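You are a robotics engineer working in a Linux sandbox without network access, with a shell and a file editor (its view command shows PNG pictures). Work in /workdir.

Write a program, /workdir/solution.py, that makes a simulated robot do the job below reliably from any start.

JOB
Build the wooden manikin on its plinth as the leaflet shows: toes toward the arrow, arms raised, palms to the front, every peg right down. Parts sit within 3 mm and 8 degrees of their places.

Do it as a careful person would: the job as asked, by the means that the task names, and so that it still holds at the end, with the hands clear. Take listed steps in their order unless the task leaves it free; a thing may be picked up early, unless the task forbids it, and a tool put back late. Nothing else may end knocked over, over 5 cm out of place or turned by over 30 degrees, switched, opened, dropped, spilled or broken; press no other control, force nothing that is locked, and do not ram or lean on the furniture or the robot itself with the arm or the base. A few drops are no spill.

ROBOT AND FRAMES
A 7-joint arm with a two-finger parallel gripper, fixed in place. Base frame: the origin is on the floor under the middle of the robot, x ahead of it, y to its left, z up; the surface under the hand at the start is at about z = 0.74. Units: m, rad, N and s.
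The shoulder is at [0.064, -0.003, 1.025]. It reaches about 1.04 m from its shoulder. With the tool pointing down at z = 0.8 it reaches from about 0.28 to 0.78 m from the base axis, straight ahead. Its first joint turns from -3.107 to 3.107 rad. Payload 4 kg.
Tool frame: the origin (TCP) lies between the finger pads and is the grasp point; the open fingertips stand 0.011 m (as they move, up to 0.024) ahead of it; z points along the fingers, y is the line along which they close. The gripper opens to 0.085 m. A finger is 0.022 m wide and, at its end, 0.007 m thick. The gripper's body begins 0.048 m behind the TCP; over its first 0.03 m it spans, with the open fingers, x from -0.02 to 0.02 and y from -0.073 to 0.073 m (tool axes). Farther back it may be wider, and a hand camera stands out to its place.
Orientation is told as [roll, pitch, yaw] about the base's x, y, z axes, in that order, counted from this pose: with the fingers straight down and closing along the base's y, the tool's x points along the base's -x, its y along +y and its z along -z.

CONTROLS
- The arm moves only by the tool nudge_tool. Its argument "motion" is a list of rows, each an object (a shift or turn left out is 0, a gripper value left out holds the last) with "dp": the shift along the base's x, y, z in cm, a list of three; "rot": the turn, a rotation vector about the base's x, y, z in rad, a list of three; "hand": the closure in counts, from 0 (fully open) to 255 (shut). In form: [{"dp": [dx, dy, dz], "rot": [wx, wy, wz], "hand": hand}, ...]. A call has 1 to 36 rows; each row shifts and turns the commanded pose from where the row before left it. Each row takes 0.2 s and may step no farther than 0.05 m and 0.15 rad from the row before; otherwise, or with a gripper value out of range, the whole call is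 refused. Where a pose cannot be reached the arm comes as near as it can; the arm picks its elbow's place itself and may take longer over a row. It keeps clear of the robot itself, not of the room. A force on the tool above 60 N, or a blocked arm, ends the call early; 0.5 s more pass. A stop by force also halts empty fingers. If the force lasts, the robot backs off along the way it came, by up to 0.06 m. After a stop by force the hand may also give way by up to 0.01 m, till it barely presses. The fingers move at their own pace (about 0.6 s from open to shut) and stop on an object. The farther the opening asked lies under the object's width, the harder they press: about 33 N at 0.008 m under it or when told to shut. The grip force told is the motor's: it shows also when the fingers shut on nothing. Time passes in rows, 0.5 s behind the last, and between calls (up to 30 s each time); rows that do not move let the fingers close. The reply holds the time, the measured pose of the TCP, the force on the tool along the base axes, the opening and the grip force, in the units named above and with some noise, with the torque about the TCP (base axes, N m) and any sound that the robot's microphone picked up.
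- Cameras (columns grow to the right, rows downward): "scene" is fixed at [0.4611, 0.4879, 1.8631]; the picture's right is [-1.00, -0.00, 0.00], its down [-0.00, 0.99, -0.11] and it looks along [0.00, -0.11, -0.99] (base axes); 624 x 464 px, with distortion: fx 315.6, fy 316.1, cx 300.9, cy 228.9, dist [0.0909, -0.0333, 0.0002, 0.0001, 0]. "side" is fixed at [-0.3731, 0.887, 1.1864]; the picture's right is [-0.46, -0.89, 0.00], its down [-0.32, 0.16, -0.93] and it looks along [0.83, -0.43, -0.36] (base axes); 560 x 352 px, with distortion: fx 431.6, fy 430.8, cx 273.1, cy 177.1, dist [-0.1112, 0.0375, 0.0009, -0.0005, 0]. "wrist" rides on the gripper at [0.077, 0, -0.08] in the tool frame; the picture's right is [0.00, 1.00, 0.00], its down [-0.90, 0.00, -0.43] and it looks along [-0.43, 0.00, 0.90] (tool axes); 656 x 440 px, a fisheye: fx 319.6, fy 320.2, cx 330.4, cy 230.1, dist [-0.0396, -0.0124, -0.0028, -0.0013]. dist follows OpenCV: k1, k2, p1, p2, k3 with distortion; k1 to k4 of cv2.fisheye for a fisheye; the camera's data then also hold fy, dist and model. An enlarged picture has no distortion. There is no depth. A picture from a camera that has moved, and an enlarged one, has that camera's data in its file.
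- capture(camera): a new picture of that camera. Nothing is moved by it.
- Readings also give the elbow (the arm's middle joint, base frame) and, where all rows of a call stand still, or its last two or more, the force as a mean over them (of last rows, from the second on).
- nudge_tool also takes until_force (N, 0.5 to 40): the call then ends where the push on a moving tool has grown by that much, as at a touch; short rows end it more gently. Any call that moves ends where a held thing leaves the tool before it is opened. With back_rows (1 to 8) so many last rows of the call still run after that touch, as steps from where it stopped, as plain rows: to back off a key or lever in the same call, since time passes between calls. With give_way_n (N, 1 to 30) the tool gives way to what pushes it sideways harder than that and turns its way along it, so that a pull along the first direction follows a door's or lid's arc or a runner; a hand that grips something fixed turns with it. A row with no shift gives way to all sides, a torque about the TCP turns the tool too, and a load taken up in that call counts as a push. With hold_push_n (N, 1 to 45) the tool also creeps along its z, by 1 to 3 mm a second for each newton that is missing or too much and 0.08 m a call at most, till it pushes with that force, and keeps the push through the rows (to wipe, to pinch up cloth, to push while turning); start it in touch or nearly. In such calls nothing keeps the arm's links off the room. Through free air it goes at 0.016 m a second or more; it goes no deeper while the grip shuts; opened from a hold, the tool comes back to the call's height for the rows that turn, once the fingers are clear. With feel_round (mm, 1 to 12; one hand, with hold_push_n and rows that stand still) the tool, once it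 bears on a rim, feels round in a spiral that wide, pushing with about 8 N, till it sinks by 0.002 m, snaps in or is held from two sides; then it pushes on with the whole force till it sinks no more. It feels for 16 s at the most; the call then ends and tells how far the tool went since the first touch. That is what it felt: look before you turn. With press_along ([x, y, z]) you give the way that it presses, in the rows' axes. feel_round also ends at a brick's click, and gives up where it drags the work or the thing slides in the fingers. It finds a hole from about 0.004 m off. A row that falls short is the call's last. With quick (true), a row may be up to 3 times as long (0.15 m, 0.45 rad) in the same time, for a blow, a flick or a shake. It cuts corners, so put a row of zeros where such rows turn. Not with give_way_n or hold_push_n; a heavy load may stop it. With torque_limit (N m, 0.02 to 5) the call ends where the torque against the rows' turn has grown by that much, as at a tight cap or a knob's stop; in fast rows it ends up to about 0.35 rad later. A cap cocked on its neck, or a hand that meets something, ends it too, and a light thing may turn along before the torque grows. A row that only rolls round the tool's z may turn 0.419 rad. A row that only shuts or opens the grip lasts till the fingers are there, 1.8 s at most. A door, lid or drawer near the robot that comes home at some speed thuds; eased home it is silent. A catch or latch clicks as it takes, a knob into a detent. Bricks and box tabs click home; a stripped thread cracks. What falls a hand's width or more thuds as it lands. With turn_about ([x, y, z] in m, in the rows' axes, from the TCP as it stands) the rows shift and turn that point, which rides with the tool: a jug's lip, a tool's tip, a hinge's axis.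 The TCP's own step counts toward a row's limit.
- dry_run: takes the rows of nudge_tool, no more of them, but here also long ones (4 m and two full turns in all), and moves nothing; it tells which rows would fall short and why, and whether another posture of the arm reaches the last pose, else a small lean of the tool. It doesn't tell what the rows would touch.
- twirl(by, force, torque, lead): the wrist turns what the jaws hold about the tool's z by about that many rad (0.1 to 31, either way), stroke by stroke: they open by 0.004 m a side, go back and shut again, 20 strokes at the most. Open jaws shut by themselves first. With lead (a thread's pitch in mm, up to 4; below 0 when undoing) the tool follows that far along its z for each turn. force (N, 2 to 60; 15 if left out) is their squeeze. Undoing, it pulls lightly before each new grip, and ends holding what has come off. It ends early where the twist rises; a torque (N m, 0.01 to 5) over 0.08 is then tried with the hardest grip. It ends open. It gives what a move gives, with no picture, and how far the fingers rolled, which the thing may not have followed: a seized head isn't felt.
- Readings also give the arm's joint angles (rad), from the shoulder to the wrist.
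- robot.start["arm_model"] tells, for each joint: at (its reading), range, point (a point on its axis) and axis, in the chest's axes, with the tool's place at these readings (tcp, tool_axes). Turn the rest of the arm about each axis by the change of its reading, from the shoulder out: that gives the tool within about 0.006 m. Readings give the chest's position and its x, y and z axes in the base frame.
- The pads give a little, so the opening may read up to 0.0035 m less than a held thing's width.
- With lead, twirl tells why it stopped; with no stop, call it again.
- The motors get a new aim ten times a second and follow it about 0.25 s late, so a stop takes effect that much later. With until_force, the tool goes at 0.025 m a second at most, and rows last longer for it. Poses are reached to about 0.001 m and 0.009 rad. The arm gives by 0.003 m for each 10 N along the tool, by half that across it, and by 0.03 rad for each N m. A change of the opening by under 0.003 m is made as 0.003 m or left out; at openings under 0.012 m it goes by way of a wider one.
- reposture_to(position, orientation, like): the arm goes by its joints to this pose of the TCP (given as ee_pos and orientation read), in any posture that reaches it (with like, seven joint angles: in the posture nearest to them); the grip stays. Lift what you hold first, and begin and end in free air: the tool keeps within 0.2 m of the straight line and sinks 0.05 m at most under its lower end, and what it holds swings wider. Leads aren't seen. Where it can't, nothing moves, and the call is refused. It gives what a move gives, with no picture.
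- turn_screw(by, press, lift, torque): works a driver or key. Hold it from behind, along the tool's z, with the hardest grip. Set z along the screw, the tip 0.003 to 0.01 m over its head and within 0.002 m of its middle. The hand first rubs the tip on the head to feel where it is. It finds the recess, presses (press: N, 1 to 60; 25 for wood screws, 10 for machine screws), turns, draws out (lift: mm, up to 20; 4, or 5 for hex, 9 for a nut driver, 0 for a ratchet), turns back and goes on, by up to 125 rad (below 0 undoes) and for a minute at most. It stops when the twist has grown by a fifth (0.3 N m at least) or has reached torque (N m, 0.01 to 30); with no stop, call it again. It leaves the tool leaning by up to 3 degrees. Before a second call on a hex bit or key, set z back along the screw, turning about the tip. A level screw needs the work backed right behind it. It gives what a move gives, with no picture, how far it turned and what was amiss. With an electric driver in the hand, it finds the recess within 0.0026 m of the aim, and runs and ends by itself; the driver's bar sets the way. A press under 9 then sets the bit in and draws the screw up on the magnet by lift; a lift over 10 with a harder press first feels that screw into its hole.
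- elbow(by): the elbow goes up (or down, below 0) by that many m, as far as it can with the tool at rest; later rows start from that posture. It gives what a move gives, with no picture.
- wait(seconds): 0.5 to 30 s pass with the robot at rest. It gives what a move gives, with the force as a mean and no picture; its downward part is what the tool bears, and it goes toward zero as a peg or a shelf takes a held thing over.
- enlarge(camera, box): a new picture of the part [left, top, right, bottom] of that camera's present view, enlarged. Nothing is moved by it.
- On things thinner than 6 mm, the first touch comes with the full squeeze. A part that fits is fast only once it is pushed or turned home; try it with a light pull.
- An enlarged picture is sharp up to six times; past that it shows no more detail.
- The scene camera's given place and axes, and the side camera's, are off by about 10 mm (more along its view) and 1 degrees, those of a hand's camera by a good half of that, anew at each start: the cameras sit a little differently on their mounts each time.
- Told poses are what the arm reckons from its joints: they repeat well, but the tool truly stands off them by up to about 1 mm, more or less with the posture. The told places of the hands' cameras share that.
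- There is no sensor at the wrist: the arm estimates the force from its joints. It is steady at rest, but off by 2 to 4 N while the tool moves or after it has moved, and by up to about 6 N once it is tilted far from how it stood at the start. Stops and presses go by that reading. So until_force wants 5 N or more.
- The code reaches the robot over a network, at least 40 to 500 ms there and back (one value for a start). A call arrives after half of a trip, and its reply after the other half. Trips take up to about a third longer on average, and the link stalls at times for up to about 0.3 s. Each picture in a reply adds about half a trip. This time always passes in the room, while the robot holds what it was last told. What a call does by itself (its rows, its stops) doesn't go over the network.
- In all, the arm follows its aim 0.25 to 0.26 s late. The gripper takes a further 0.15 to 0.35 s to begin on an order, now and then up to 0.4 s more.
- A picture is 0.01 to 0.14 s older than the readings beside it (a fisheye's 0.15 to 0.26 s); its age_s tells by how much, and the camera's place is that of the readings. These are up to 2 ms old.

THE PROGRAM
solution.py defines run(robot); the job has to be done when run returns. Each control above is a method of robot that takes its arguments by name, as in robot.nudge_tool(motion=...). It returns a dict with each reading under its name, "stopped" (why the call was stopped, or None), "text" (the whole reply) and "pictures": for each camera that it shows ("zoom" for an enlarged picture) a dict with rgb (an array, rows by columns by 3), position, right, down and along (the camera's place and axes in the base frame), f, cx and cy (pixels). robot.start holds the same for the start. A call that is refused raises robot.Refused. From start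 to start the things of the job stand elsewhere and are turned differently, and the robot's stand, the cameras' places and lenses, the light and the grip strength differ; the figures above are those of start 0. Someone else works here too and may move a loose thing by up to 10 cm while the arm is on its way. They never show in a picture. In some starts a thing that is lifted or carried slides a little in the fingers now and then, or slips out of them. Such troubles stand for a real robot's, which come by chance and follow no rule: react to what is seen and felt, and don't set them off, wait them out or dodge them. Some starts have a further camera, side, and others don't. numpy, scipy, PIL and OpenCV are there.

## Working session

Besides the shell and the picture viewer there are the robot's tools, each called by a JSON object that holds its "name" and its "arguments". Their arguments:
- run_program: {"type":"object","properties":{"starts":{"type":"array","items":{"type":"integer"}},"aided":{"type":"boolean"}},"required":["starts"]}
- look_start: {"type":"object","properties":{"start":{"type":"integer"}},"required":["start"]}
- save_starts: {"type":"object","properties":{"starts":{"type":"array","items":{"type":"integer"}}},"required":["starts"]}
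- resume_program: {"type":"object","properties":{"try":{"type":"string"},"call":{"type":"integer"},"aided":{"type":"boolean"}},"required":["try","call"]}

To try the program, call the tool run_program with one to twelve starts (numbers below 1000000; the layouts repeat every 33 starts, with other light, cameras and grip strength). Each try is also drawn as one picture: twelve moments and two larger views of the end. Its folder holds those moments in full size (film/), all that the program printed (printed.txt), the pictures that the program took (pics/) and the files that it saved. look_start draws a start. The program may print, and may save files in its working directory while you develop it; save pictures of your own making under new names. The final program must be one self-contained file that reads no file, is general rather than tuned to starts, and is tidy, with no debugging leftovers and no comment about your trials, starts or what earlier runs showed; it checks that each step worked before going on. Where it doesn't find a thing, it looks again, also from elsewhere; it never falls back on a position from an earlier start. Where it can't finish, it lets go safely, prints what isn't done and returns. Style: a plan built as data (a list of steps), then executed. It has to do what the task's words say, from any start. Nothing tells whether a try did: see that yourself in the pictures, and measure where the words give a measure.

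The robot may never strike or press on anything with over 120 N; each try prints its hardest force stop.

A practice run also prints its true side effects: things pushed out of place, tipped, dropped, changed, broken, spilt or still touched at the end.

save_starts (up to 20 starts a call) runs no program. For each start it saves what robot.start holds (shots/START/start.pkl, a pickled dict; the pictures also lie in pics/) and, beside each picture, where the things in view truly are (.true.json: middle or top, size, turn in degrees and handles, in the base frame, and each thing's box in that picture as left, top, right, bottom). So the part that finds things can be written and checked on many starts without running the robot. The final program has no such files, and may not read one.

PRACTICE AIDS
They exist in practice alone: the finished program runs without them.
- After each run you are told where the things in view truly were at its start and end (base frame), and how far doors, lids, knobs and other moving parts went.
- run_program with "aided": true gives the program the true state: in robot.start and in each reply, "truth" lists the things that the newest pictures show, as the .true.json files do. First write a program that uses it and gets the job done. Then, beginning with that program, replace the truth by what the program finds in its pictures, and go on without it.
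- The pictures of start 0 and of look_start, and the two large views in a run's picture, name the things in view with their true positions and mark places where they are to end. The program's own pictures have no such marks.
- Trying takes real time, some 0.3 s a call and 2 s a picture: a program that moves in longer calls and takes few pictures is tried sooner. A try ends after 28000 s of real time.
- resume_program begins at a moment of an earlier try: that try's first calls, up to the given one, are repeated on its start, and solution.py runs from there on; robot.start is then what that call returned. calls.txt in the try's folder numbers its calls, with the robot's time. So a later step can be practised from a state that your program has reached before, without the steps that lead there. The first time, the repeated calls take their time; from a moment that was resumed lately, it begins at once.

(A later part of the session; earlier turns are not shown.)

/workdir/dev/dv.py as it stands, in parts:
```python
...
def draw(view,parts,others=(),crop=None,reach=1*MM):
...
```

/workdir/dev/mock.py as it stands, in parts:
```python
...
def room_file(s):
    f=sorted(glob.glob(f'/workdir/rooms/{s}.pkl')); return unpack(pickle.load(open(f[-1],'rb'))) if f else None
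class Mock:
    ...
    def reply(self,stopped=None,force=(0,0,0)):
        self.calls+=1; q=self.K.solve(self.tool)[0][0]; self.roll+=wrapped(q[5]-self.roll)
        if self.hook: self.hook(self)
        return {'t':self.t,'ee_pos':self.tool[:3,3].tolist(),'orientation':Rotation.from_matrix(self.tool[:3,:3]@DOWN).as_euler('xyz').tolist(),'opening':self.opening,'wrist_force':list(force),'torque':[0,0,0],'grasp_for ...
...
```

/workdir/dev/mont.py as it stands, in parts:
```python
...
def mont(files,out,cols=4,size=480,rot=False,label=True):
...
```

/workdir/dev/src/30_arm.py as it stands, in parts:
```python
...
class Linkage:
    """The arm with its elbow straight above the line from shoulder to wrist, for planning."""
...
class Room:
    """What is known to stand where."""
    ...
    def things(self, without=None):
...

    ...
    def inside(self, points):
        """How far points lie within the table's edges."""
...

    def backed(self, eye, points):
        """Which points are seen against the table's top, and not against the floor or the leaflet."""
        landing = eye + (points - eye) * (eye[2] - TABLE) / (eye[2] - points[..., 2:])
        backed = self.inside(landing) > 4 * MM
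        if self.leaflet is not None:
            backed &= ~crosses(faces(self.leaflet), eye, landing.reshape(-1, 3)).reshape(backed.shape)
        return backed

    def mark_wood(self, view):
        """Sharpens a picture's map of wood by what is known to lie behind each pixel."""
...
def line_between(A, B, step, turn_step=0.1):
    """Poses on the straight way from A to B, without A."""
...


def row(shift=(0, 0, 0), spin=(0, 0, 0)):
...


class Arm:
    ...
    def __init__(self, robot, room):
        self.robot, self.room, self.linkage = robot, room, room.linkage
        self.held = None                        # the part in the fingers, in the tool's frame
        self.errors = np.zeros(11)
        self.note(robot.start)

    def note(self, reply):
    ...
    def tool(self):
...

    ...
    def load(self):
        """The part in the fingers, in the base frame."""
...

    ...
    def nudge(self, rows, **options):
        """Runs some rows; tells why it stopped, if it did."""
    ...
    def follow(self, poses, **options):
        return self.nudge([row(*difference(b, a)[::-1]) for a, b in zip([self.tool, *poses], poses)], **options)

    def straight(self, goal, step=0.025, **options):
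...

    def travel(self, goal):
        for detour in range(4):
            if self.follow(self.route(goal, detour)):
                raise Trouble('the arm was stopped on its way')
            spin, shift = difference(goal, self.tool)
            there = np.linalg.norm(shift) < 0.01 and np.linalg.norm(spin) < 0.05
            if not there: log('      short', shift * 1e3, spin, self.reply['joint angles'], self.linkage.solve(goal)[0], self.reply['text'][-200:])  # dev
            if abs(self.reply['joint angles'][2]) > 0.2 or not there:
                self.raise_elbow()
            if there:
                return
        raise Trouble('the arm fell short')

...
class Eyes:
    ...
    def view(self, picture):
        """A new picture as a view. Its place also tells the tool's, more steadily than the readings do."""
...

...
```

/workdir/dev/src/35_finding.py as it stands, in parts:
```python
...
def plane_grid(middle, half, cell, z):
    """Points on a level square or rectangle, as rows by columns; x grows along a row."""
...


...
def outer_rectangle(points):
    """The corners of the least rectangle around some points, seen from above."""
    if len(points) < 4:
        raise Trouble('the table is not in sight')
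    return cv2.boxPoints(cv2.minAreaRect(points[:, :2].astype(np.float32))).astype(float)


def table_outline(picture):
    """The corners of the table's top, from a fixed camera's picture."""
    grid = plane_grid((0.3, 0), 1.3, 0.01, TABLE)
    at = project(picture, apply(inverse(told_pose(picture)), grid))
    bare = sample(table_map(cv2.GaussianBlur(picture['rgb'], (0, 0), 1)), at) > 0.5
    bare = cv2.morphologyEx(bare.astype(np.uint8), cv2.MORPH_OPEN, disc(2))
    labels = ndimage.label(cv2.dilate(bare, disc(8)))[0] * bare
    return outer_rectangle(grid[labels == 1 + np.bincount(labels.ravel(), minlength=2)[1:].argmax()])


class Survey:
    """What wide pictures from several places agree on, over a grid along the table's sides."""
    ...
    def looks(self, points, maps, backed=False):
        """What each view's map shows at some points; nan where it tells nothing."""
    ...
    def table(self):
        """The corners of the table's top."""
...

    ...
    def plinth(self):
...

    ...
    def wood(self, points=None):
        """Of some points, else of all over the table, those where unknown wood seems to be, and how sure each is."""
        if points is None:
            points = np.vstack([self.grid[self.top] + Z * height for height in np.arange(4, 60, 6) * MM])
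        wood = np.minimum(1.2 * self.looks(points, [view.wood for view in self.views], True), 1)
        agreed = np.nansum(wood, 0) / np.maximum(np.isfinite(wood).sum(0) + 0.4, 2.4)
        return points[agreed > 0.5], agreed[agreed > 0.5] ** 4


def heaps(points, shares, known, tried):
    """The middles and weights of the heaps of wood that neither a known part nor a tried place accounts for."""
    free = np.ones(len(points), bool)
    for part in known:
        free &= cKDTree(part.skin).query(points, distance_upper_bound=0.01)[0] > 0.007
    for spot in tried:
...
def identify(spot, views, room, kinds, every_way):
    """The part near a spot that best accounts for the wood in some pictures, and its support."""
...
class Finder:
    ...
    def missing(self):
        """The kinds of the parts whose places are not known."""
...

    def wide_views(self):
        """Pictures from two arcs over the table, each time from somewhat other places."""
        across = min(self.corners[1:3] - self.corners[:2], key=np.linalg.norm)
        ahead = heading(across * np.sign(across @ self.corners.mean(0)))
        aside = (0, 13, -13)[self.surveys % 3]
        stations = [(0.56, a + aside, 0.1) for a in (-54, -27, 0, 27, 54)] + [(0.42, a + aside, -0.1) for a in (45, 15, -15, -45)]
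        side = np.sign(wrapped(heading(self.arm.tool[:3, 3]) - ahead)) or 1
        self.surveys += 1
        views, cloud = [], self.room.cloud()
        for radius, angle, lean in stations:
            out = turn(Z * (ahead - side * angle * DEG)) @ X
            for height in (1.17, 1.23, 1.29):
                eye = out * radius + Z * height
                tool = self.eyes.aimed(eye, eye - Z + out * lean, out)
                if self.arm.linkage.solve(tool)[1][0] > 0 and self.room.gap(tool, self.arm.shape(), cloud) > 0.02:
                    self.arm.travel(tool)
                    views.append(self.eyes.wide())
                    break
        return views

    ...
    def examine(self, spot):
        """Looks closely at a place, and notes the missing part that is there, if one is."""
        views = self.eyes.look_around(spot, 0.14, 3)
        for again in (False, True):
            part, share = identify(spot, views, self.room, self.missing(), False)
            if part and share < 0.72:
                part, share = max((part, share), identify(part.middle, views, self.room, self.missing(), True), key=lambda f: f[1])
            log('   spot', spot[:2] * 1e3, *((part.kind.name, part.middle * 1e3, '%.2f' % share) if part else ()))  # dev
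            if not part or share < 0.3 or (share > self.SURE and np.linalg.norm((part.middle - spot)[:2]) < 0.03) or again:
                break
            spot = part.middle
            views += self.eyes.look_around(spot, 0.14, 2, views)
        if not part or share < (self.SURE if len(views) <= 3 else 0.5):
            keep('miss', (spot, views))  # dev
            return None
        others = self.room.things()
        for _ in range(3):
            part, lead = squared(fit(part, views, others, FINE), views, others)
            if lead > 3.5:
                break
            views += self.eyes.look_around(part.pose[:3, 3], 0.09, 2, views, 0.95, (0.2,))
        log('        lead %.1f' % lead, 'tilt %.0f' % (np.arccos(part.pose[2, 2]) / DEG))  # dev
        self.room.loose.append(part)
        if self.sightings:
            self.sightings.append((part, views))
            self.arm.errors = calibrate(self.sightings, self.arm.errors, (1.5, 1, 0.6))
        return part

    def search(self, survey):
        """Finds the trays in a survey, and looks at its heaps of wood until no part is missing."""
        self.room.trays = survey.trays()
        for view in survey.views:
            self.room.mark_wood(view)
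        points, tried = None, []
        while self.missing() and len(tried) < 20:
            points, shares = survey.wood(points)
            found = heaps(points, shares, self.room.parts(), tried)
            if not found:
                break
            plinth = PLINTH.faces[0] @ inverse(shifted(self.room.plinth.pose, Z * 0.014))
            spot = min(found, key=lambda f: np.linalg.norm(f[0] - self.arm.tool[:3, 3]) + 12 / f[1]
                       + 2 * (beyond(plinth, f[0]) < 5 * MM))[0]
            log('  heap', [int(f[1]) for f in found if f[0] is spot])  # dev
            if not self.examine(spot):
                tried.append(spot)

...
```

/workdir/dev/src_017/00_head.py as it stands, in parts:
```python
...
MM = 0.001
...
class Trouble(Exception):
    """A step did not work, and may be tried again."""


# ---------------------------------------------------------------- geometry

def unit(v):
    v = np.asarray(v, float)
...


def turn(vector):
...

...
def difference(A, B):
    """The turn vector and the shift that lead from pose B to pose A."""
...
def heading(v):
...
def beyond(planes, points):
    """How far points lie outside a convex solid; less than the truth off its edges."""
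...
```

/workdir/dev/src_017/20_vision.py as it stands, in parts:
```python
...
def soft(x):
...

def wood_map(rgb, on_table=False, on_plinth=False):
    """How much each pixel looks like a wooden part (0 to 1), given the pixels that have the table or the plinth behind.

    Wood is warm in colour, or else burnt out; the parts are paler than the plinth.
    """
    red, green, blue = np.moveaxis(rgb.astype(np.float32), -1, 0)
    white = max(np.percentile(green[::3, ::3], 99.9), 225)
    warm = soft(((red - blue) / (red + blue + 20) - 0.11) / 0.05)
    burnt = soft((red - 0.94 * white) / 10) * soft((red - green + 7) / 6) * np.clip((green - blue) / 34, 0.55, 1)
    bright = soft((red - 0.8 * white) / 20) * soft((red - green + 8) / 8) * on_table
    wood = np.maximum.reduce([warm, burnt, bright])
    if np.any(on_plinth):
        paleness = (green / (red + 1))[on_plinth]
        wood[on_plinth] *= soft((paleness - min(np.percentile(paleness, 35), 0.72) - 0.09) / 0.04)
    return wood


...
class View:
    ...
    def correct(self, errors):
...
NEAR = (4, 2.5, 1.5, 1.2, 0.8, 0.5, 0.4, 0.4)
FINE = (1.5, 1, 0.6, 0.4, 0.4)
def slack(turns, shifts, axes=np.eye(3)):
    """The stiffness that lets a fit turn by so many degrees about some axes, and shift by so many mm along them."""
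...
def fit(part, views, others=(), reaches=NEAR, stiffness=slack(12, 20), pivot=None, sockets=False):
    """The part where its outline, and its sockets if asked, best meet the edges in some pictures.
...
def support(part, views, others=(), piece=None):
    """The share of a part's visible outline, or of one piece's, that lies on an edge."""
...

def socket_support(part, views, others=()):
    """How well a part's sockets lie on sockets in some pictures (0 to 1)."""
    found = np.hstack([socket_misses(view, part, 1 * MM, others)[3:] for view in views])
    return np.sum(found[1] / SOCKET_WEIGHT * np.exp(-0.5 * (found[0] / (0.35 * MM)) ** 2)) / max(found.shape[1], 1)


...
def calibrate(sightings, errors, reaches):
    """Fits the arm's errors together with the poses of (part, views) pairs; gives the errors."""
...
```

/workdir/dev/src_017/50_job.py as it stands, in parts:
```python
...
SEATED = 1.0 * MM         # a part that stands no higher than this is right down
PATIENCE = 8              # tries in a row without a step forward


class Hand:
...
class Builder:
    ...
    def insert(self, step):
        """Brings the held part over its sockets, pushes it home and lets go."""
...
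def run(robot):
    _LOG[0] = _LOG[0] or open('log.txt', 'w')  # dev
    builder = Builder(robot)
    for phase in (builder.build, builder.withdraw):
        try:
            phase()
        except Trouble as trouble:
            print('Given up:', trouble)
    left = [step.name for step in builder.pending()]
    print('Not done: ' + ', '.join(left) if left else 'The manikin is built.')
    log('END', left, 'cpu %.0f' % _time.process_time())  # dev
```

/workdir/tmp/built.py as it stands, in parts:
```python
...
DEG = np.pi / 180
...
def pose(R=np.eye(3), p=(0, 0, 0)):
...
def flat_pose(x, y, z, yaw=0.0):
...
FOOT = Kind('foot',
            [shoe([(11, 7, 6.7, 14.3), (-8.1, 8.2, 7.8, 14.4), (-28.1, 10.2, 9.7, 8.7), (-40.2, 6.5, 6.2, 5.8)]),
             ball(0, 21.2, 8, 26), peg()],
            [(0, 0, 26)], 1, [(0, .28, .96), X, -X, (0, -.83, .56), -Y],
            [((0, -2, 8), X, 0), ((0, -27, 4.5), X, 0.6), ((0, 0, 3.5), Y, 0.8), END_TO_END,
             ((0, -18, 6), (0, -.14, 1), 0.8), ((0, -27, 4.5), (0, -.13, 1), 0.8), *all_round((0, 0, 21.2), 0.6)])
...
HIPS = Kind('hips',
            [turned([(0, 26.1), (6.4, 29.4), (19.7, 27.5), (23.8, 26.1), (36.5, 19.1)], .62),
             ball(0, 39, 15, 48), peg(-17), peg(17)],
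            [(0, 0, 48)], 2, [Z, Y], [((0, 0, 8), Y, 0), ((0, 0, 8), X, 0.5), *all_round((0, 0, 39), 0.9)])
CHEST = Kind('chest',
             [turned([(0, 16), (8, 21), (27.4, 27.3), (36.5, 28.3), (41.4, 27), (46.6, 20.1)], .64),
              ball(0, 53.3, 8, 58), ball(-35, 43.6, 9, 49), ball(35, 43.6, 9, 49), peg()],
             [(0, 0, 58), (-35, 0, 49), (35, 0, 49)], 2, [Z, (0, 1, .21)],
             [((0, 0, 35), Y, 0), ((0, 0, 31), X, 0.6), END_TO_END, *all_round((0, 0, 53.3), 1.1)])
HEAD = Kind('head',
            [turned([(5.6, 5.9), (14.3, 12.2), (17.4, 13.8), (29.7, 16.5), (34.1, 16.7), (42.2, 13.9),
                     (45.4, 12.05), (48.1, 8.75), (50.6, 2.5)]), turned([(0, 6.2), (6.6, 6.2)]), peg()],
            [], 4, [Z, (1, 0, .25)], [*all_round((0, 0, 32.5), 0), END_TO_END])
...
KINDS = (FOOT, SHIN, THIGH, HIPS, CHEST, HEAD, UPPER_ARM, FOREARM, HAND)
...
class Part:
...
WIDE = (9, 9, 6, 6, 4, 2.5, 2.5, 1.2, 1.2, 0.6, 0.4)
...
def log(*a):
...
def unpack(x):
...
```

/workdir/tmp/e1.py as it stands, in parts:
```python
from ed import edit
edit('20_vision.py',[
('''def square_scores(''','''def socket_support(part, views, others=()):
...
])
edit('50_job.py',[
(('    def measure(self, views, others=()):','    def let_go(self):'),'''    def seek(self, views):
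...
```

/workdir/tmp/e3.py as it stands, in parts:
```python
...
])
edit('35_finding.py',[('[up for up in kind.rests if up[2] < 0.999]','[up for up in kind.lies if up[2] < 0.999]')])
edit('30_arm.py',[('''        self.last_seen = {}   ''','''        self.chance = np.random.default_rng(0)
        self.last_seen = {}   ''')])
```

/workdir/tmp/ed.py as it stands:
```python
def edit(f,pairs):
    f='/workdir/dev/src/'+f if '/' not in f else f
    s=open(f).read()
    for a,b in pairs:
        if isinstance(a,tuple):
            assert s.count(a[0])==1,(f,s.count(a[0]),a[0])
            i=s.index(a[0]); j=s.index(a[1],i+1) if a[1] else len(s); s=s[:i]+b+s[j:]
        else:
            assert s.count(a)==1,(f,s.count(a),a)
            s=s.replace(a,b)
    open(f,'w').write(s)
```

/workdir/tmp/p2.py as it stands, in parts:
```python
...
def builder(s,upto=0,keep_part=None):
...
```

```bash
cd /workdir/tmp; cat > e.py <<'E'
from ed import edit
edit('00_head.py',[('''    """A step did not work, and may be tried again."""
''','''    """A step did not work, and may be tried again."""


class TimeUp(Exception):
    """The work has taken so long that it is given up."""
''')])
edit('20_vision.py',[(('def wood_map(','    if np.any(on_plinth)'),'''def warm_map(rgb):
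    """1 where a pixel has the warm colour of wood, else 0."""
    red, _, blue = np.moveaxis(rgb.astype(np.float32), -1, 0)
    return soft(((red - blue) / (red + blue + 20) - 0.11) / 0.05)


def wood_map(rgb, on_table=False, on_plinth=False):
    """How much each pixel looks like a wooden part (0 to 1), given the pixels that have the table or the plinth behind.

    Wood is warm in colour, or burnt out, or tinted by the table in the shade; the parts are paler than the plinth.
    """
    red, green, blue = np.moveaxis(rgb.astype(np.float32), -1, 0)
    white = max(np.percentile(green[::3, ::3], 99.9), 225)
    burnt = soft((red - 0.94 * white) / 10) * soft((red - green + 7) / 6) * np.clip((green - blue) / 34, 0.55, 1)
    bright = soft((red - 0.8 * white) / 20) * soft((red - green + 10) / 8) * on_table
    tinted = 0.42 * soft(((red + 10) / (blue + 10) - 0.85) / 0.06) * soft((red - 50) / 15) * on_table
    wood = np.maximum.reduce([warm_map(rgb), burnt, bright, tinted])
'''),
('''def socket_support(''','''def lenient_support(part, views, others=()):
    """The support when each picture may be a little out of line with the others."""
    return np.mean([support(fit(part, [view], others, NEAR[1:], slack(0.3, 1)), [view], others) for view in views])


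def socket_support(''')])
edit('30_arm.py',[('backed = self.inside(landing) > 4 * MM','backed = self.inside(landing) > 12 * MM'),
('''        self.errors = np.zeros(11)
''','''        self.errors = np.zeros(11)
        self.deadline = np.inf
'''),
('''    def travel(self, goal):
''','''    def travel(self, goal):
        if self.reply['t'] > self.deadline:
            raise TimeUp('the time is up')
'''),
('''        return self.nudge([row(*difference(b, a)[::-1]) for a, b in zip([self.tool, *poses], poses)], **options)
''','''        poses = [T for A, B in zip([self.tool, *poses], poses) for T in line_between(A, B, 0.049, 0.148)]
        return self.nudge([row(*difference(B, A)[::-1]) for A, B in zip([self.tool, *poses], poses)], **options)
''')])
edit('35_finding.py',[(('    """The corners of the least rectangle around','def table_outline'),'''    """The corners of the least rectangle around some points, seen from above; what juts out narrowly is left out."""
    points = points[:, :2].astype(np.float32)
    if len(points) < 100:
        raise Trouble('the table is not in sight')
    for side in unit(np.diff(cv2.boxPoints(cv2.minAreaRect(points))[:3], axis=0)):
        strips = (points @ side / 0.01 - (points @ side).min() / 0.01).astype(int)
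        counts = np.bincount(strips)
        points = points[counts[strips] > 0.2 * np.median(counts[strips])]
    return cv2.boxPoints(cv2.minAreaRect(points)).astype(float)


'''),
('''        return points[agreed > 0.5], agreed[agreed > 0.5] ** 4
''','''        return points[agreed > 0.5], agreed[agreed > 0.5] ** 4

    def glare(self, spots):
        """For some places, whether all that looks like wood around them is merely burnt out, as in a patch of sun."""
        around = plane_grid((0, 0), 0.018, self.CELL, -0.01).reshape(-1, 3)
        warm = self.looks(np.array(spots)[:, None] + around, [warm_map(view.rgb) for view in self.views])
        return np.nansum(warm, (0, 2)) < 0.01 * np.isfinite(warm).sum((0, 2))
'''),
(('        aside = (0, 13, -13)','            for height in (1.17'),'''        ends = np.clip(ahead + np.array((0.95, -0.95)) + (0, 0.2, -0.2)[self.surveys % 3], -1.4, 1.4)
        bearings = np.linspace(*sorted(ends, key=lambda end: abs(end - heading(self.arm.tool[:3, 3]))), 9)
        stations = [(0.6, bearing, 0.05) for bearing in bearings[::2]] + [(0.46, bearing, -0.1) for bearing in bearings[-2::-2]]
        self.surveys += 1
        views, cloud = [], self.room.cloud()
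        for radius, bearing, lean in stations:
            out = turn(Z * bearing) @ X
'''),
('''            log('   spot',''','''            if part and 0.3 < share < self.SURE:
                share = max(share, lenient_support(part, views, self.room.things()) - 0.12)
            log('   spot','''),
(('''            spot = min(found, key=lambda f: np.linalg.norm(f[0] - self.arm''','''            if not self.examine(spot)'''),'''            spots, weights = map(np.array, zip(*found))
            doubts = 12 / weights + 2 * (beyond(plinth, spots) < 5 * MM) + 2 * survey.glare(spots)
            spot = spots[np.argmin(np.linalg.norm(spots - self.arm.tool[:3, 3], axis=1) + doubts)]
            log('  heap', *[(int(w), round(d, 1)) for s, w, d in zip(spots, weights, doubts.tolist()) if (s == spot).all()])  # dev
'''),
('while self.missing() and len(tried) < 20','while self.missing() and len(tried) < 10'),
])
edit('50_job.py',[('''PATIENCE = 8              # tries in a row without a step forward
''','''PATIENCE = 8              # tries in a row without a step forward
TIME_LIMIT = 2700         # seconds
'''),
('''    for phase in (builder.build, builder.withdraw):
        try:
            phase()
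        except Trouble as trouble:
''','''    for phase, deadline in ((builder.build, TIME_LIMIT), (builder.withdraw, np.inf)):
        try:
            builder.arm.deadline = deadline
            phase()
        except (Trouble, TimeUp) as trouble:
''')])
E
python3 e.py; cd ..; cat > tmp/q2.py <<'E'
import sys; sys.path.insert(0,'/workdir/dev')
from mock import *
import re
for s,kk in ((12,0),(17,0),(6,0),(15,0),(15,1),(15,2),(0,0),(1,0),(3,0),(14,0)):
    R=room_file(s); st=pickle.load(open(f'/workdir/shots/{s}/start.pkl','rb')); room=Room(Linkage(st))
    for k in ('table','edges','leaflet','trays','plinth'): setattr(room,k,R[k])
    corners,views=unpack(pickle.load(open(sorted(glob.glob(f'/workdir/runs/017_start{s}/k*_wide.pkl'))[kk],'rb')))
    for v in views: v.correct(R['errors'])
    room.edges=np.zeros((0,3)); tb=Survey(room,corners,views).table(); room.edges=ConvexHull(tb).equations
    S=Survey(room,corners,views)
    for v in views: room.mark_wood(v)
    P=S.wood(); H=heaps(*P,[],[]); g=S.glare([h[0] for h in H]); M=np.array([p.middle for p in R['loose']]+[(.642,.393,0)]*(s==15))
    real=[np.linalg.norm((M-h[0])[:,:2],axis=1).min()<.035 for h in H]
    c2=table_outline(st['pictures']['scene'])
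    print(s,np.linalg.norm(tb[1:3]-tb[:2],axis=1),np.linalg.norm(c2[1:3]-c2[:2],axis=1),'real',[str(int(h[1]))+'g'*int(a) for h,a,r in zip(H,g,real) if r][-8:],sum(a for a,r in zip(g,real) if r))
    room.loose=R['loose']; H=heaps(*S.wood(P[0]),room.loose,[]); g=S.glare([h[0] for h in H]) if H else []
    print('      left',[str(int(h[1]))+'g'*int(a) for h,a in zip(H,g)])
spot,views=unpack(pickle.load(open('/workdir/runs/017_start15/k005_miss.pkl','rb')))
R=room_file(15)
for k in ('table','edges','leaflet','trays','plinth','loose'): setattr(room,k,R[k])
for v in views: room.mark_wood(v)
p,sh=identify(spot,views,room,KINDS,False); print(p and (p.kind.name,p.middle),sh)
room.loose=[p for p in room.loose if p.kind is not HIPS]
spot,views=unpack(pickle.load(open('/workdir/runs/017_start15/k003_miss.pkl','rb')))
for v in views: room.mark_wood(v)
p,sh=identify(spot,views[:3],room,KINDS,False); print(p and (p.kind.name,p.middle),sh,lenient_support(p,views[:3],room.things()))
p,sh=identify(spot,views[:3],room,[CHEST,HEAD,FOOT],True); print(p and (p.kind.name,p.middle),sh,p and lenient_support(p,views[:3],room.things()))
E
python3 tmp/q2.py
```

```text
12 [1.308 0.699] [1.301 0.707] real ['135', '130', '103', '97', '86', '59', '50', '48'] 0
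      left ['422g', '276g', '258g', '197g', '108g', '85g', '84g', '73g', '59g', '31', '29g', '23', '21g', '16', '12', '8g', '6g', '5g']
17 [1.308 0.709] [1.287 0.707] real ['69', '61', '58', '56', '46', '41', '41', '6'] 0
      left ['11', '10', '9', '5g']
6 [1.309 0.716] [1.287 0.7  ] real ['42', '42', '36', '29', '28', '25', '19', '13'] 0
      left ['37', '19', '16g', '15', '11', '7', '4', '2']
15 [1.305 0.708] [1.31 0.71] real ['48', '47', '39', '39', '36g', '23', '17', '3'] 1
      left ['26', '23', '10', '6', '2', '2', '2']
15 [1.308 0.708] [1.31 0.71] real ['69', '59', '57', '52g', '44', '42', '20', '14'] 1
      left ['47', '14', '4', '3', '3', '3', '2', '2', '2']
15 [1.311 0.708] [1.31 0.71] real ['66', '61', '57', '52', '46g', '44', '17', '13'] 1
      left ['43', '17', '6', '5', '2', '2']
0 [1.306 0.68 ] [1.32  0.715] real ['102', '96', '64', '57', '49', '29', '29', '5'] 0
      left ['69', '28', '7', '4', '3']
1 [1.308 0.708] [1.287 0.7  ] real ['49', '32', '28', '25', '14', '14', '11', '7'] 0
      left ['42', '23', '7', '5', '4', '3', '3', '2g', '2', '2', '2', '2']
3 [0.708 1.31 ] [0.69 1.27] real ['57', '50', '49', '47', '46', '41', '3', '2'] 0
      left ['19', '9', '6']
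14 [1.317 0.678] [1.308 0.721] real ['48', '46', '36', '29', '24', '16', '14', '6'] 0
      left ['7', '4']
('hand', array([0.642, 0.395, 0.764])) 0.8898458743431994
('hips', array([0.316, 0.701, 0.769])) 0.42868313285839776 0.4658251697546231
('head', array([0.311, 0.7  , 0.774])) 0.31100088675321563 0.3328923394705923
```

```bash
cd /workdir; cat > tmp/q.py <<'E'
import sys; sys.path.insert(0,'/workdir/dev')
from mock import *
R=room_file(15); room=Room(Linkage(pickle.load(open('/workdir/shots/15/start.pkl','rb'))))
for k in ('table','edges','leaflet','trays','plinth','loose'): setattr(room,k,R[k])
h=[p for p in room.loose if p.kind is HIPS][0]; room.loose.remove(h)
spot,views=unpack(pickle.load(open('/workdir/runs/017_start15/k003_miss.pkl','rb')))
for v in views: v.correct(R['errors']); room.mark_wood(v)
ims=[cv2.resize(draw(v,[h],crop=15),(440,440)) for v in views[:4]]
print(support(h,views),heading(h.pose[:3,0])/DEG)
best=[]
for y in range(-30,31,10):
    p=fit(Part(HIPS,h.pose@flat_pose(0,0,0,y*DEG)),views,(),WIDE[2:],slack(30,20)); best.append((support(p,views),p)); print(y,round(best[-1][0],2),heading(p.pose[:3,0])/DEG,p.middle,p.pose[2,:3])
p=max(best,key=lambda b:b[0])[1]
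ims+=[cv2.resize(draw(v,[p],crop=15),(440,440)) for v in views[:4]]
mont(ims,'/workdir/tmp/a.png',4,440)
for f in glob.glob('/workdir/shots/15/pics/*.true.json'):
    d=json.load(open(f))
    print([t for t in (d if isinstance(d,list) else d['things']) if 'hips' in t['name']])
E
python3 tmp/q.py
```

```text
0.8816424321769831 142.9111749944538
-30 0.35 128.7696749254883 [0.315 0.702 0.771] [0.008 0.058 0.998]
-20 0.9 142.49639755957244 [0.316 0.703 0.771] [-0.004  0.     1.   ]
-10 0.9 142.70262605437327 [0.316 0.703 0.771] [-0.004 -0.001  1.   ]
0 0.9 142.76227247697395 [0.316 0.703 0.771] [-0.004 -0.001  1.   ]
10 0.6 145.8805124141458 [0.316 0.703 0.771] [-0.006  0.021  1.   ]
20 0.48 150.83827183471897 [0.315 0.702 0.771] [0.001 0.061 0.998]
30 0.39 156.59836424026366 [0.315 0.702 0.771] [0.034 0.061 0.998]
[{'name': 'manikin hips', 'centre': [0.318, 0.702, 0.77], 'size': [0.059, 0.037, 0.059], 'yaw': -38.0, 'tilt': 0, 'foot_top_z': [0.74, 0.799], 'box': [485, 306, 516, 342]}]
[{'name': 'manikin hips', 'centre': [0.318, 0.702, 0.77], 'size': [0.059, 0.037, 0.059], 'yaw': -38.0, 'tilt': 0, 'foot_top_z': [0.74, 0.799], 'box': [243, 151, 257, 171]}]
[{'name': 'manikin hips', 'centre': [0.318, 0.702, 0.77], 'size': [0.059, 0.037, 0.059], 'yaw': -38.0, 'tilt': 0, 'foot_top_z': [0.74, 0.799], 'box': [150, 168, 179, 189]}]
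```

View /workdir/tmp/a.png

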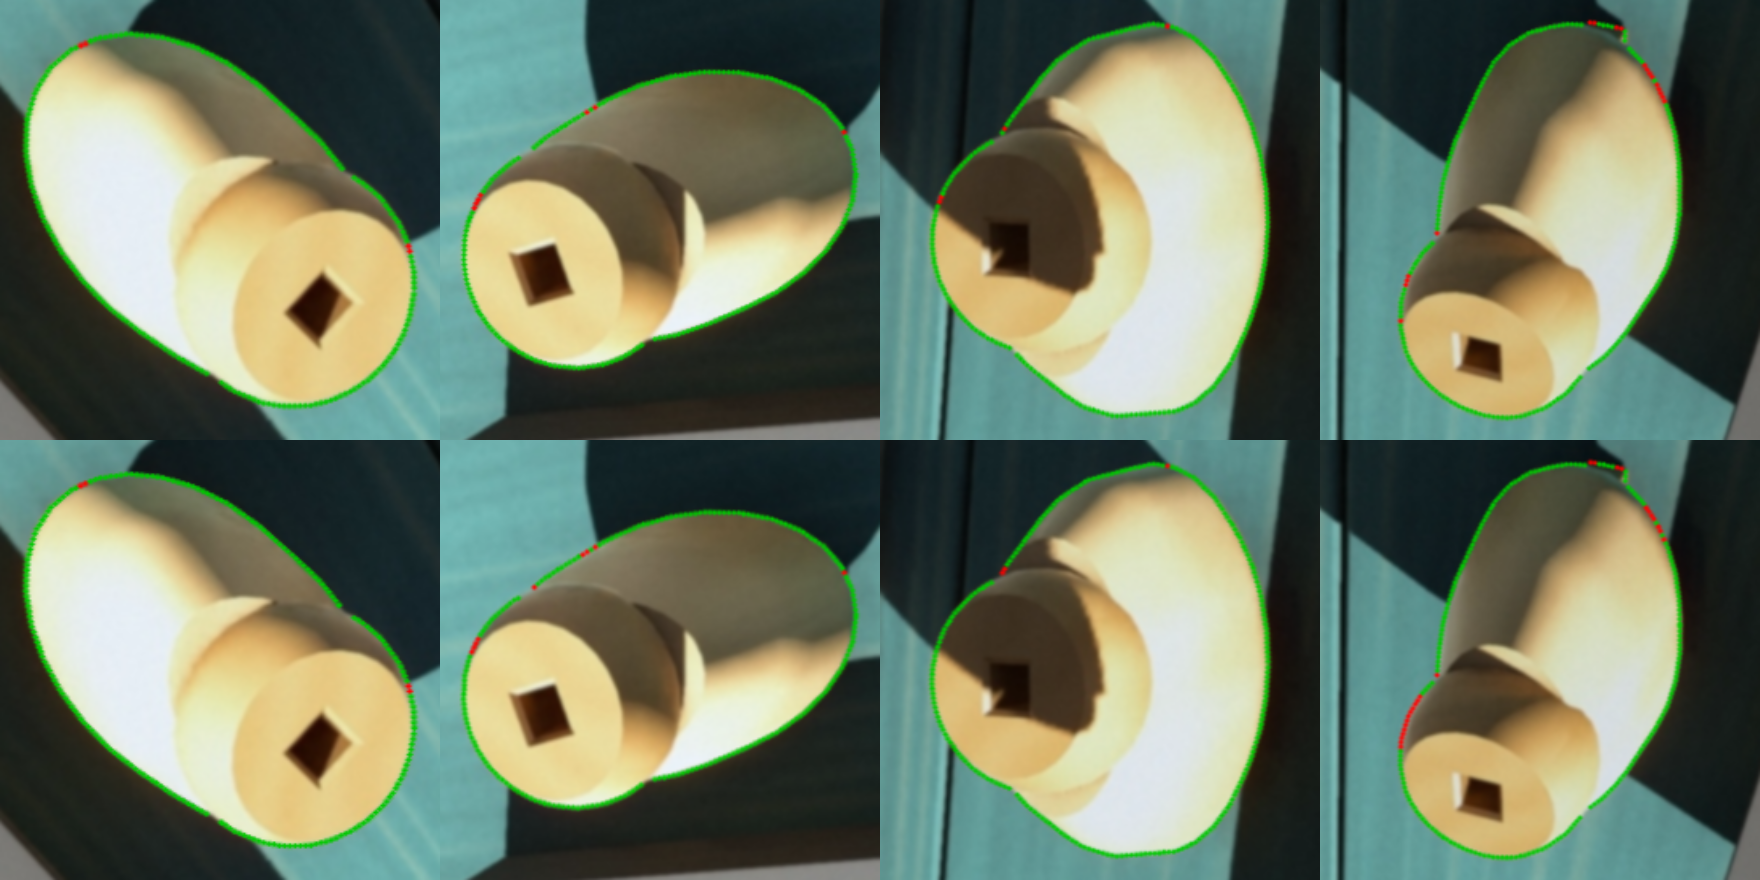

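```bash
cd /workdir/tmp; cat > e.py <<'E'
from ed import edit
edit('20_vision.py',[('fit(part, [view], others, NEAR[1:], slack(0.3, 1))','fit(part, [view], others, NEAR[1:4] + FINE * 2, slack(6, 3))')])
edit('35_finding.py',[('calibrate(self.sightings, self.arm.errors, (1.5, 1, 0.6))','calibrate(self.sightings, self.arm.errors, (2, 1.5, 1, 0.6))')])
E
python3 e.py; cd ..; sed -i 's/^for s,kk in .*/for s,kk in ((15,0),):/' tmp/q2.py; python3 tmp/q2.py | tail -3
```

```text
('hand', array([0.642, 0.395, 0.764])) 0.8898458743431994
('hips', array([0.316, 0.701, 0.769])) 0.42868313285839776 0.7466213019311252
('head', array([0.311, 0.7  , 0.774])) 0.31100088675321563 0.3587114740248946
```

```bash
cd /workdir; n=$(grep -n '== .* hand' runs/017_start1/log.txt | head -1 | cut -d: -f1); tail -n +$n runs/017_start1/log.txt | head -75 | cut -c1-120; ls runs/017_start1 | sed -n 60,90p | tr '\n' ' '
```

```text
1393 == right hand cost 0.24 final w 11.4 tilts 15 15 tcp [ 3.24  0.   31.07]
1404    at pick [ 0.13 -0.11  0.05] [ 0.   -0.29  0.16] 0.97
1409    open 6.1 [-0.31  0.19 -0.31]
1411    closed 11.5 for 11.4 [ 0.2  0.4 -0.3] 40.7
1432       seek [-0. -0. -0.] [0. 0. 0.] 0.32
1432       seek [-0.36 -0.22 -0.22] [-0.71 -0.9  -0.22] 0.46
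1432       seek [-2.28 -0.9  -0.6 ] [  2.56 -44.24  -1.1 ] 0.63
1432    socket forearm [-0.51 -0.19 -0.03] [ 0.05 -0.52  0.16] 0.79
1444    lined up 0 [-0.31  0.25  0.36] [-0.4  -0.26 -0.09]
1444       seek [-0.  0.  0.] [0. 0. 0.] 0.50
1444       seek [0.18 0.21 0.2 ] [ 0.02 -1.07  1.91] 0.62
1444       seek [-0.25  0.26  0.77] [-0.29 -2.08  2.39] 0.63
1444    slid? 1.3 mm, 0.50 -> 0.63
1445    lined up 0 [-0.31  0.26  0.36] [-0.39 -0.25 -0.09]
1449    down to -2.6 [-0.2  1.3 -0.4]
1450       seek [ 0. -0.  0.] [0. 0. 0.] 0.48
1450       seek [0.2  0.22 0.2 ] [ 0.19 -0.92  2.97] 0.67
1450       seek [-0.23  0.22  0.81] [-0.05 -1.56  3.06] 0.67
1450    slid? 1.3 mm, 0.48 -> 0.67
1450    miss [-0.95 -0.15 -3.05]
1466    socket forearm [ 0.22  0.01 -0.28] [-0.11  0.15  0.18] 0.83
1466    SITS right hand [-0.35 -0.27  5.57] [-1.74  0.51  0.28] 0.19
1480    socket forearm [ 0.03 -0.01 -0.32] [0.08 0.03 0.35] 0.80
1480    SITS right hand [-0.09 -0.01  2.35] [-0.49  0.6   0.27] 0.17
1495    socket forearm [-0.07  0.02 -0.17] [-0.27 -0.01  0.04] 0.77
1495    SITS right hand [-0.36 -0.09  6.07] [-0.72  1.28  0.31] 0.18
1495 TROUBLE the right hand is not in its place
1517    plinth [ 0.89  0.08 -0.03] 0.82
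1534    socket upper arm [-0.3  -0.   -0.41] [ 0.13  0.01 -0.23] 0.86
1534    SITS left forearm [-0.11  0.19 -0.18] [ 0.85  0.62 -0.39] 0.78
1549    socket upper arm [-0.91 -0.21 -0.1 ] [-0.12  0.07  0.2 ] 0.75
1549    SITS right forearm [0.02 0.31 0.8 ] [-0.94 -1.23  0.31] 0.76
1564    socket chest [-0.2  -0.67  0.6 ] [-0.   -0.09  0.29] 0.78
1564    SITS head [-0.02  0.09  0.17] [ 0.11 -0.43  0.06] 0.78
1564 == left hand cost 0.13 final w 11.4 tilts 15 15 tcp [ 3.24  0.   31.07]
1573    at pick [-0.01  0.32  0.05] [-0.03  0.18  0.09] 0.96
1580    open 6.4 [ 0.7   0.14 -0.3 ]
1581    closed 11.5 for 11.4 [-0.2 -0.2 -1.6] 40.8
1594       seek [-0.  0. -0.] [0. 0. 0.] 0.39
1594       seek [-0.48 -0.33 -0.37] [-0.64  0.09  0.33] 0.56
1594       seek [-0.53 -0.36 -0.32] [-0.6   0.11 -0.24] 0.61
1594    socket forearm [ 0.14 -0.41  0.09] [0.04 0.42 0.  ] 0.73
1607    lined up 1 [0.3  0.25 0.04] [-0.16 -0.07  0.17]
1607       seek [0. 0. 0.] [0. 0. 0.] 0.47
1607       seek [ 0.05 -0.06  0.13] [ 0.12 -0.33 -0.69] 0.56
1607       seek [-1.92 -0.59 -0.81] [  1.2  -44.61   0.67] 0.58
1607    slid? 22.4 mm, 0.47 -> 0.58
1612    lined up 0 [0.29 0.24 0.04] [-0.17 -0.06  0.17]
1616    down to -1.6 [0.2 0.2 2.2]
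1617       seek [-0.  0.  0.] [0. 0. 0.] 0.45
1617       seek [ 0.04 -0.06  0.08] [ 0.27 -0.38 -0.85] 0.52
1617       seek [-1.7  -0.61 -0.8 ] [  1.63 -46.41   0.66] 0.62
1617    slid? 23.0 mm, 0.45 -> 0.62
1617    miss [ 0.46  0.42 -1.98]
1637    socket forearm [ 0.65 -0.36 -0.04] [-0.2   0.17 -0.09] 0.74
1637    SITS left hand [ 0.17 -0.07  0.19] [0.42 1.   1.47] 0.59
1672    short tray 0.94 [126.12 528.93 748.8 ] [-1.93 -1.57 -0.  ]
1672    long tray 0.90 [595.98 188.86 748.8 ] [ 1.7  -0.78 -0.  ]
1672    small tray 0.89 [435.53 151.97 748.8 ] [-1.48 -0.69 -0.  ]
1672   heap [6]
1704    spot [761.12 625.68]
1704   heap [31]
1733    spot [371.27 297.95]
1733   heap [3]
1758    spot [729.85 650.87]
1758   heap [3]
1786    spot [389.95 274.05]
1786   heap [3]
1813    spot [352.48 320.94]
1841    short tray 0.95 [127.36 528.69 748.8 ] [-2.8   0.32 -0.  ]
1841    small tray 0.93 [436.6  152.77 748.8 ] [ 1.69 -2.03  0.  ]
1841    long tray 0.93 [600.59 185.28 748.8 ] [-0.03 -2.2  -0.  ]
1841   heap [65]
1868    spot [ 553.49 -121.84]
1868   heap [69]
k057_down.pkl k058_sits.pkl k059_aim.pkl k060_over.pkl k061_over.pkl k062_down.pkl k063_sits.pkl k064_aim.pkl k065_over.pkl k066_down.pkl k067_sits.pkl k068_aim.pkl k069_over.pkl k070_over.pkl k071_down.pkl k072_sits.pkl k073_aim.pkl k074_held.pkl k075_over.pkl k076_over.pkl k077_down.pkl k078_sits.pkl k079_sits.pkl k080_sits.pkl k081_sits.pkl k082_sits.pkl k083_sits.pkl k084_aim.pkl k085_held.pkl k086_over.pkl k087_over.pkl 
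```

```bash
cd /workdir; python3 tmp/k.py 4 'runs/017_start1/k07[3-5]*.pkl' 'runs/017_start1/k08[568]*.pkl'
```

```text
(no output)
```

View /workdir/tmp/a.png

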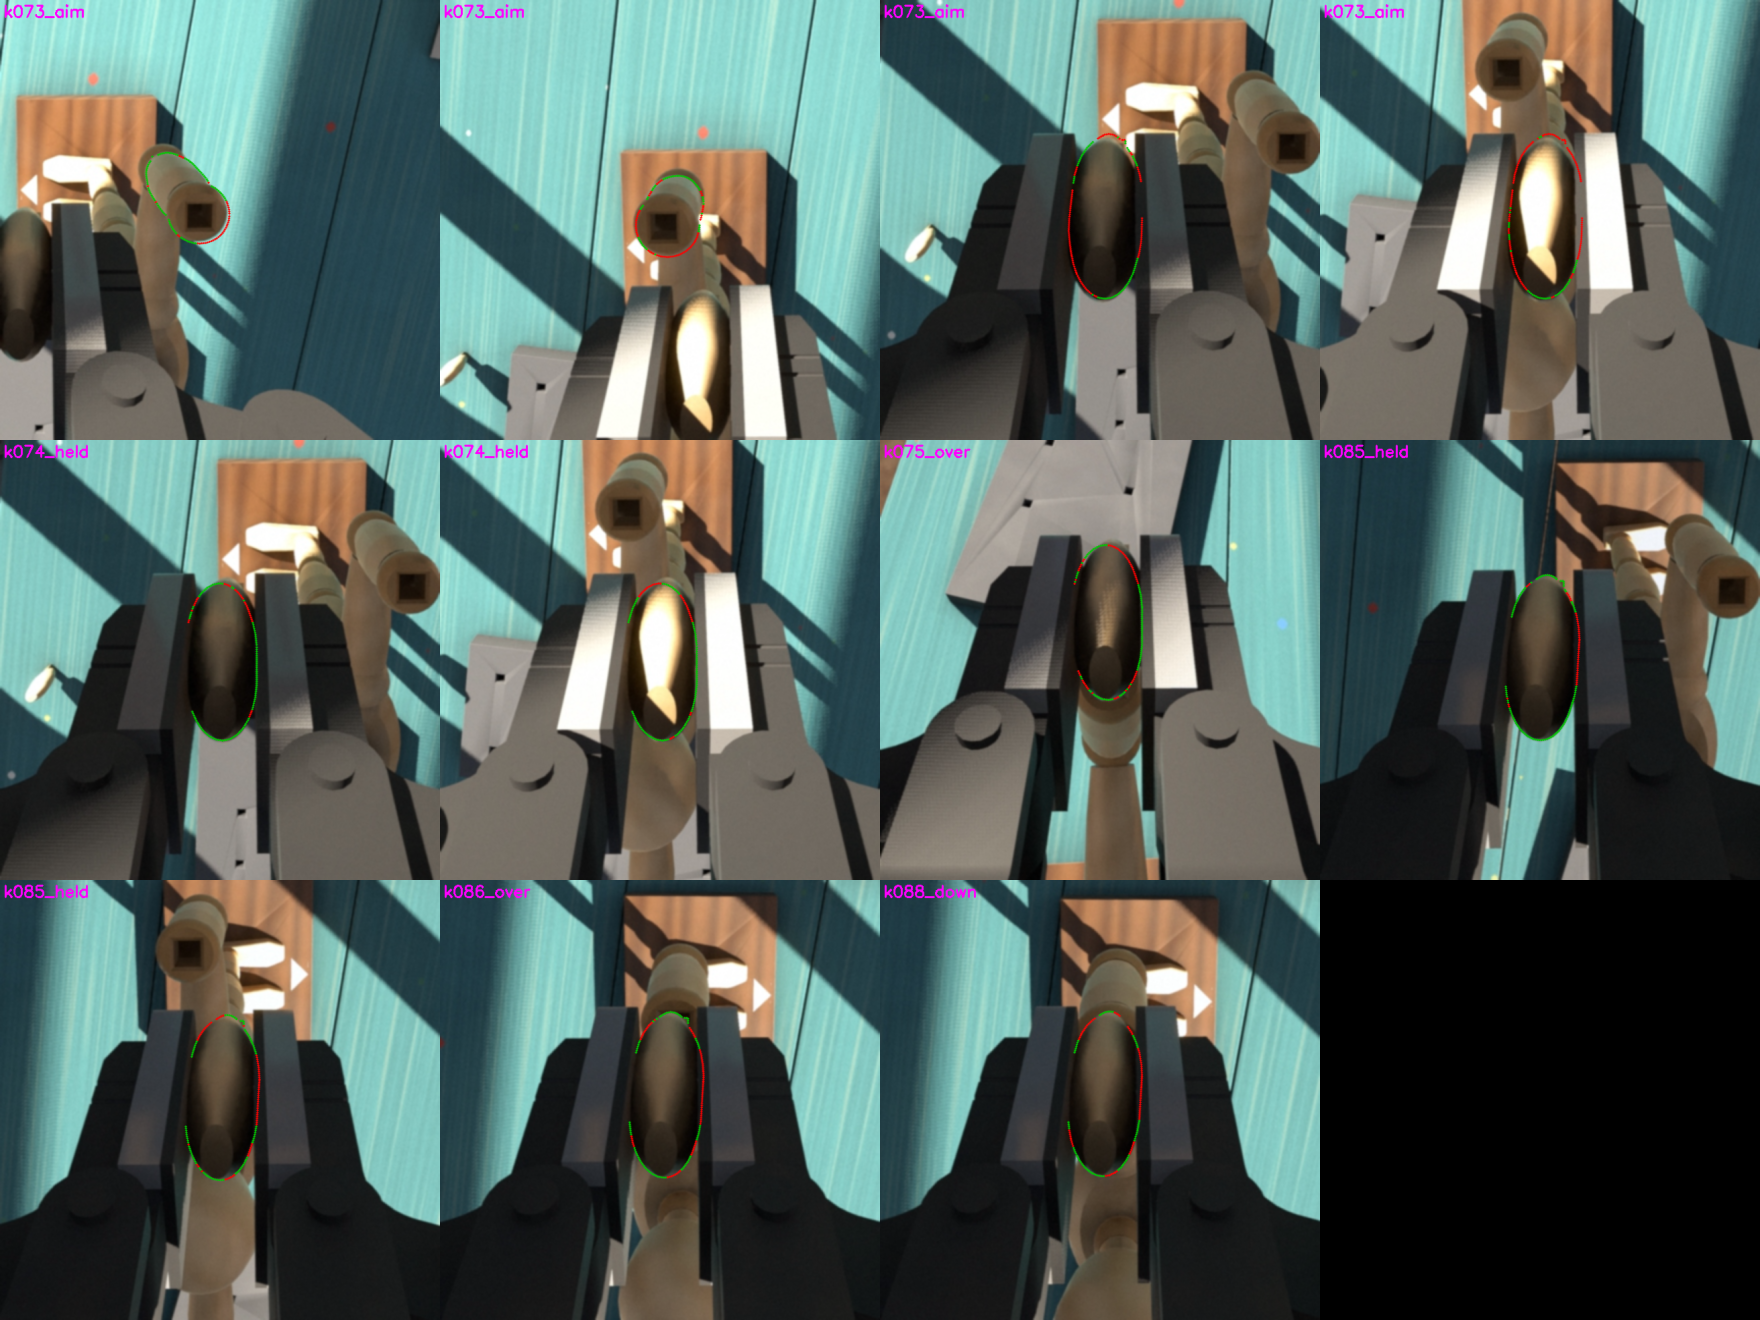

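```bash
cd /workdir; python3 tmp/st.py 017 | grep -o '^.\{18\}\|D-\?[0-9.]*/-\?[0-9]*([0-9]*)' | awk '/^D/{printf " %s",$0; next}{printf "\n%s",$0}' | awk '{k=$2" "$3; if($2=="right"||$2=="left") k=$3; else k=$2; for(i=3;i<=NF;i++) if($i ~ /^D/) a[k]=a[k]" "$i}END{for(k in a) print k,a[k]}'; grep -B1 'down to' runs/017_start0/log.txt | head -20
```

```text
chest  D0.6/5(1) D-0.0/4(1) D-0.2/6(1) D-0.1/5(1) D-0.1/4(2) D0.7/2(1)
hand  D-2.4/0(1) D-1.4/4(1) D-2.6/-0(1) D-1.6/2(0) D-2.3/2(1) D-2.5/1(1) D-1.9/0(1)
foot  D0.7/1(0) D1.2/5(4) D1.1/1(0) D10.0/1(1) D1.5/1(0) D-0.2/4(2) D-0.2/5(2) D8.5/-3(1) D8.2/1(2) D9.0/0(0) D-0.0/4(2) D0.6/1(1) D0.3/2(2) D0.8/2(1) D0.1/2(2) D0.7/2(1) D9.1/-0(1) D-0.0/-0(1) D0.8/5(2)
upper  D-0.9/4(1) D-0.7/3(0) D0.1/5(1) D0.3/4(1) D-0.3/3(2) D-1.2/3(2) D-1.5/3(1) D-0.9/4(1) D-1.1/2(1) D-0.9/3(1)
hips  D-0.4/5(1) D0.6/4(1) D-0.4/3(0) D-0.3/4(1) D-0.2/4(1) D-0.1/3(2)
shin  D-0.6/3(1) D-0.6/5(1) D0.0/5(1) D-0.2/4(0) D-0.6/3(1) D9.2/-1(0) D8.5/-0(2) D-0.7/2(2) D-0.9/4(1) D-1.1/6(2) D8.5/2(1) D-0.6/4(2) D-0.1/3(1) D-0.9/2(1) D8.2/1(1) D-1.5/1(1)
forearm  D-1.9/2(2) D-1.8/3(1) D-1.2/4(1) D-2.0/2(2) D-1.1/1(1) D-2.7/1(1) D-1.7/1(1) D-2.4/-0(0)
head  D0.2/4(1) D-0.3/2(2) D-0.8/4(1) D-0.2/3(2) D-0.2/4(1) D-0.1/5(2)
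thigh  D0.7/5(3) D-0.0/4(2) D-0.3/3(1) D-0.4/2(1) D-0.4/4(2) D-0.1/4(2) D0.1/1(3) D-0.1/4(1) D-0.4/6(1) D0.0/5(1) D0.1/4(2) D9.7/2(1) D0.4/3(1)
 507       stopped: touch [-0.6  0.2  1.7]
 507    down to 0.7 [-0.2 -0.3  0.8]
--
 569    lined up 0 [-0.09  0.16  0.15] [-0.02 -0.45  0.15]
 574    down to 1.2 [ 3.4 -0.9  4.6]
--
 630    lined up 0 [-0.32  0.1  -0.37] [-0.23 -0.19 -0.09]
 634    down to -0.6 [-1.1 -0.9  3.4]
--
 698    lined up 0 [ 0.06  0.   -0.26] [0.01 0.05 0.28]
 703    down to -0.6 [ 0.  -0.9  5.4]
--
 764    lined up 0 [-0.16  0.12 -0.02] [-0.32  0.01 -0.12]
 769    down to 0.7 [-2.5 -0.5  5.1]
--
 943    lined up 0 [ 0.22  0.03 -0.55] [-0.33 -0.13 -0.17]
 947    down to -0.0 [0.6 1.4 4.5]
--
1015    lined up 0 [ 0.12 -0.31 -0.03] [ 0.2  -0.02 -0.21]
1019    down to -0.4 [-0.6  0.   4.7]
```

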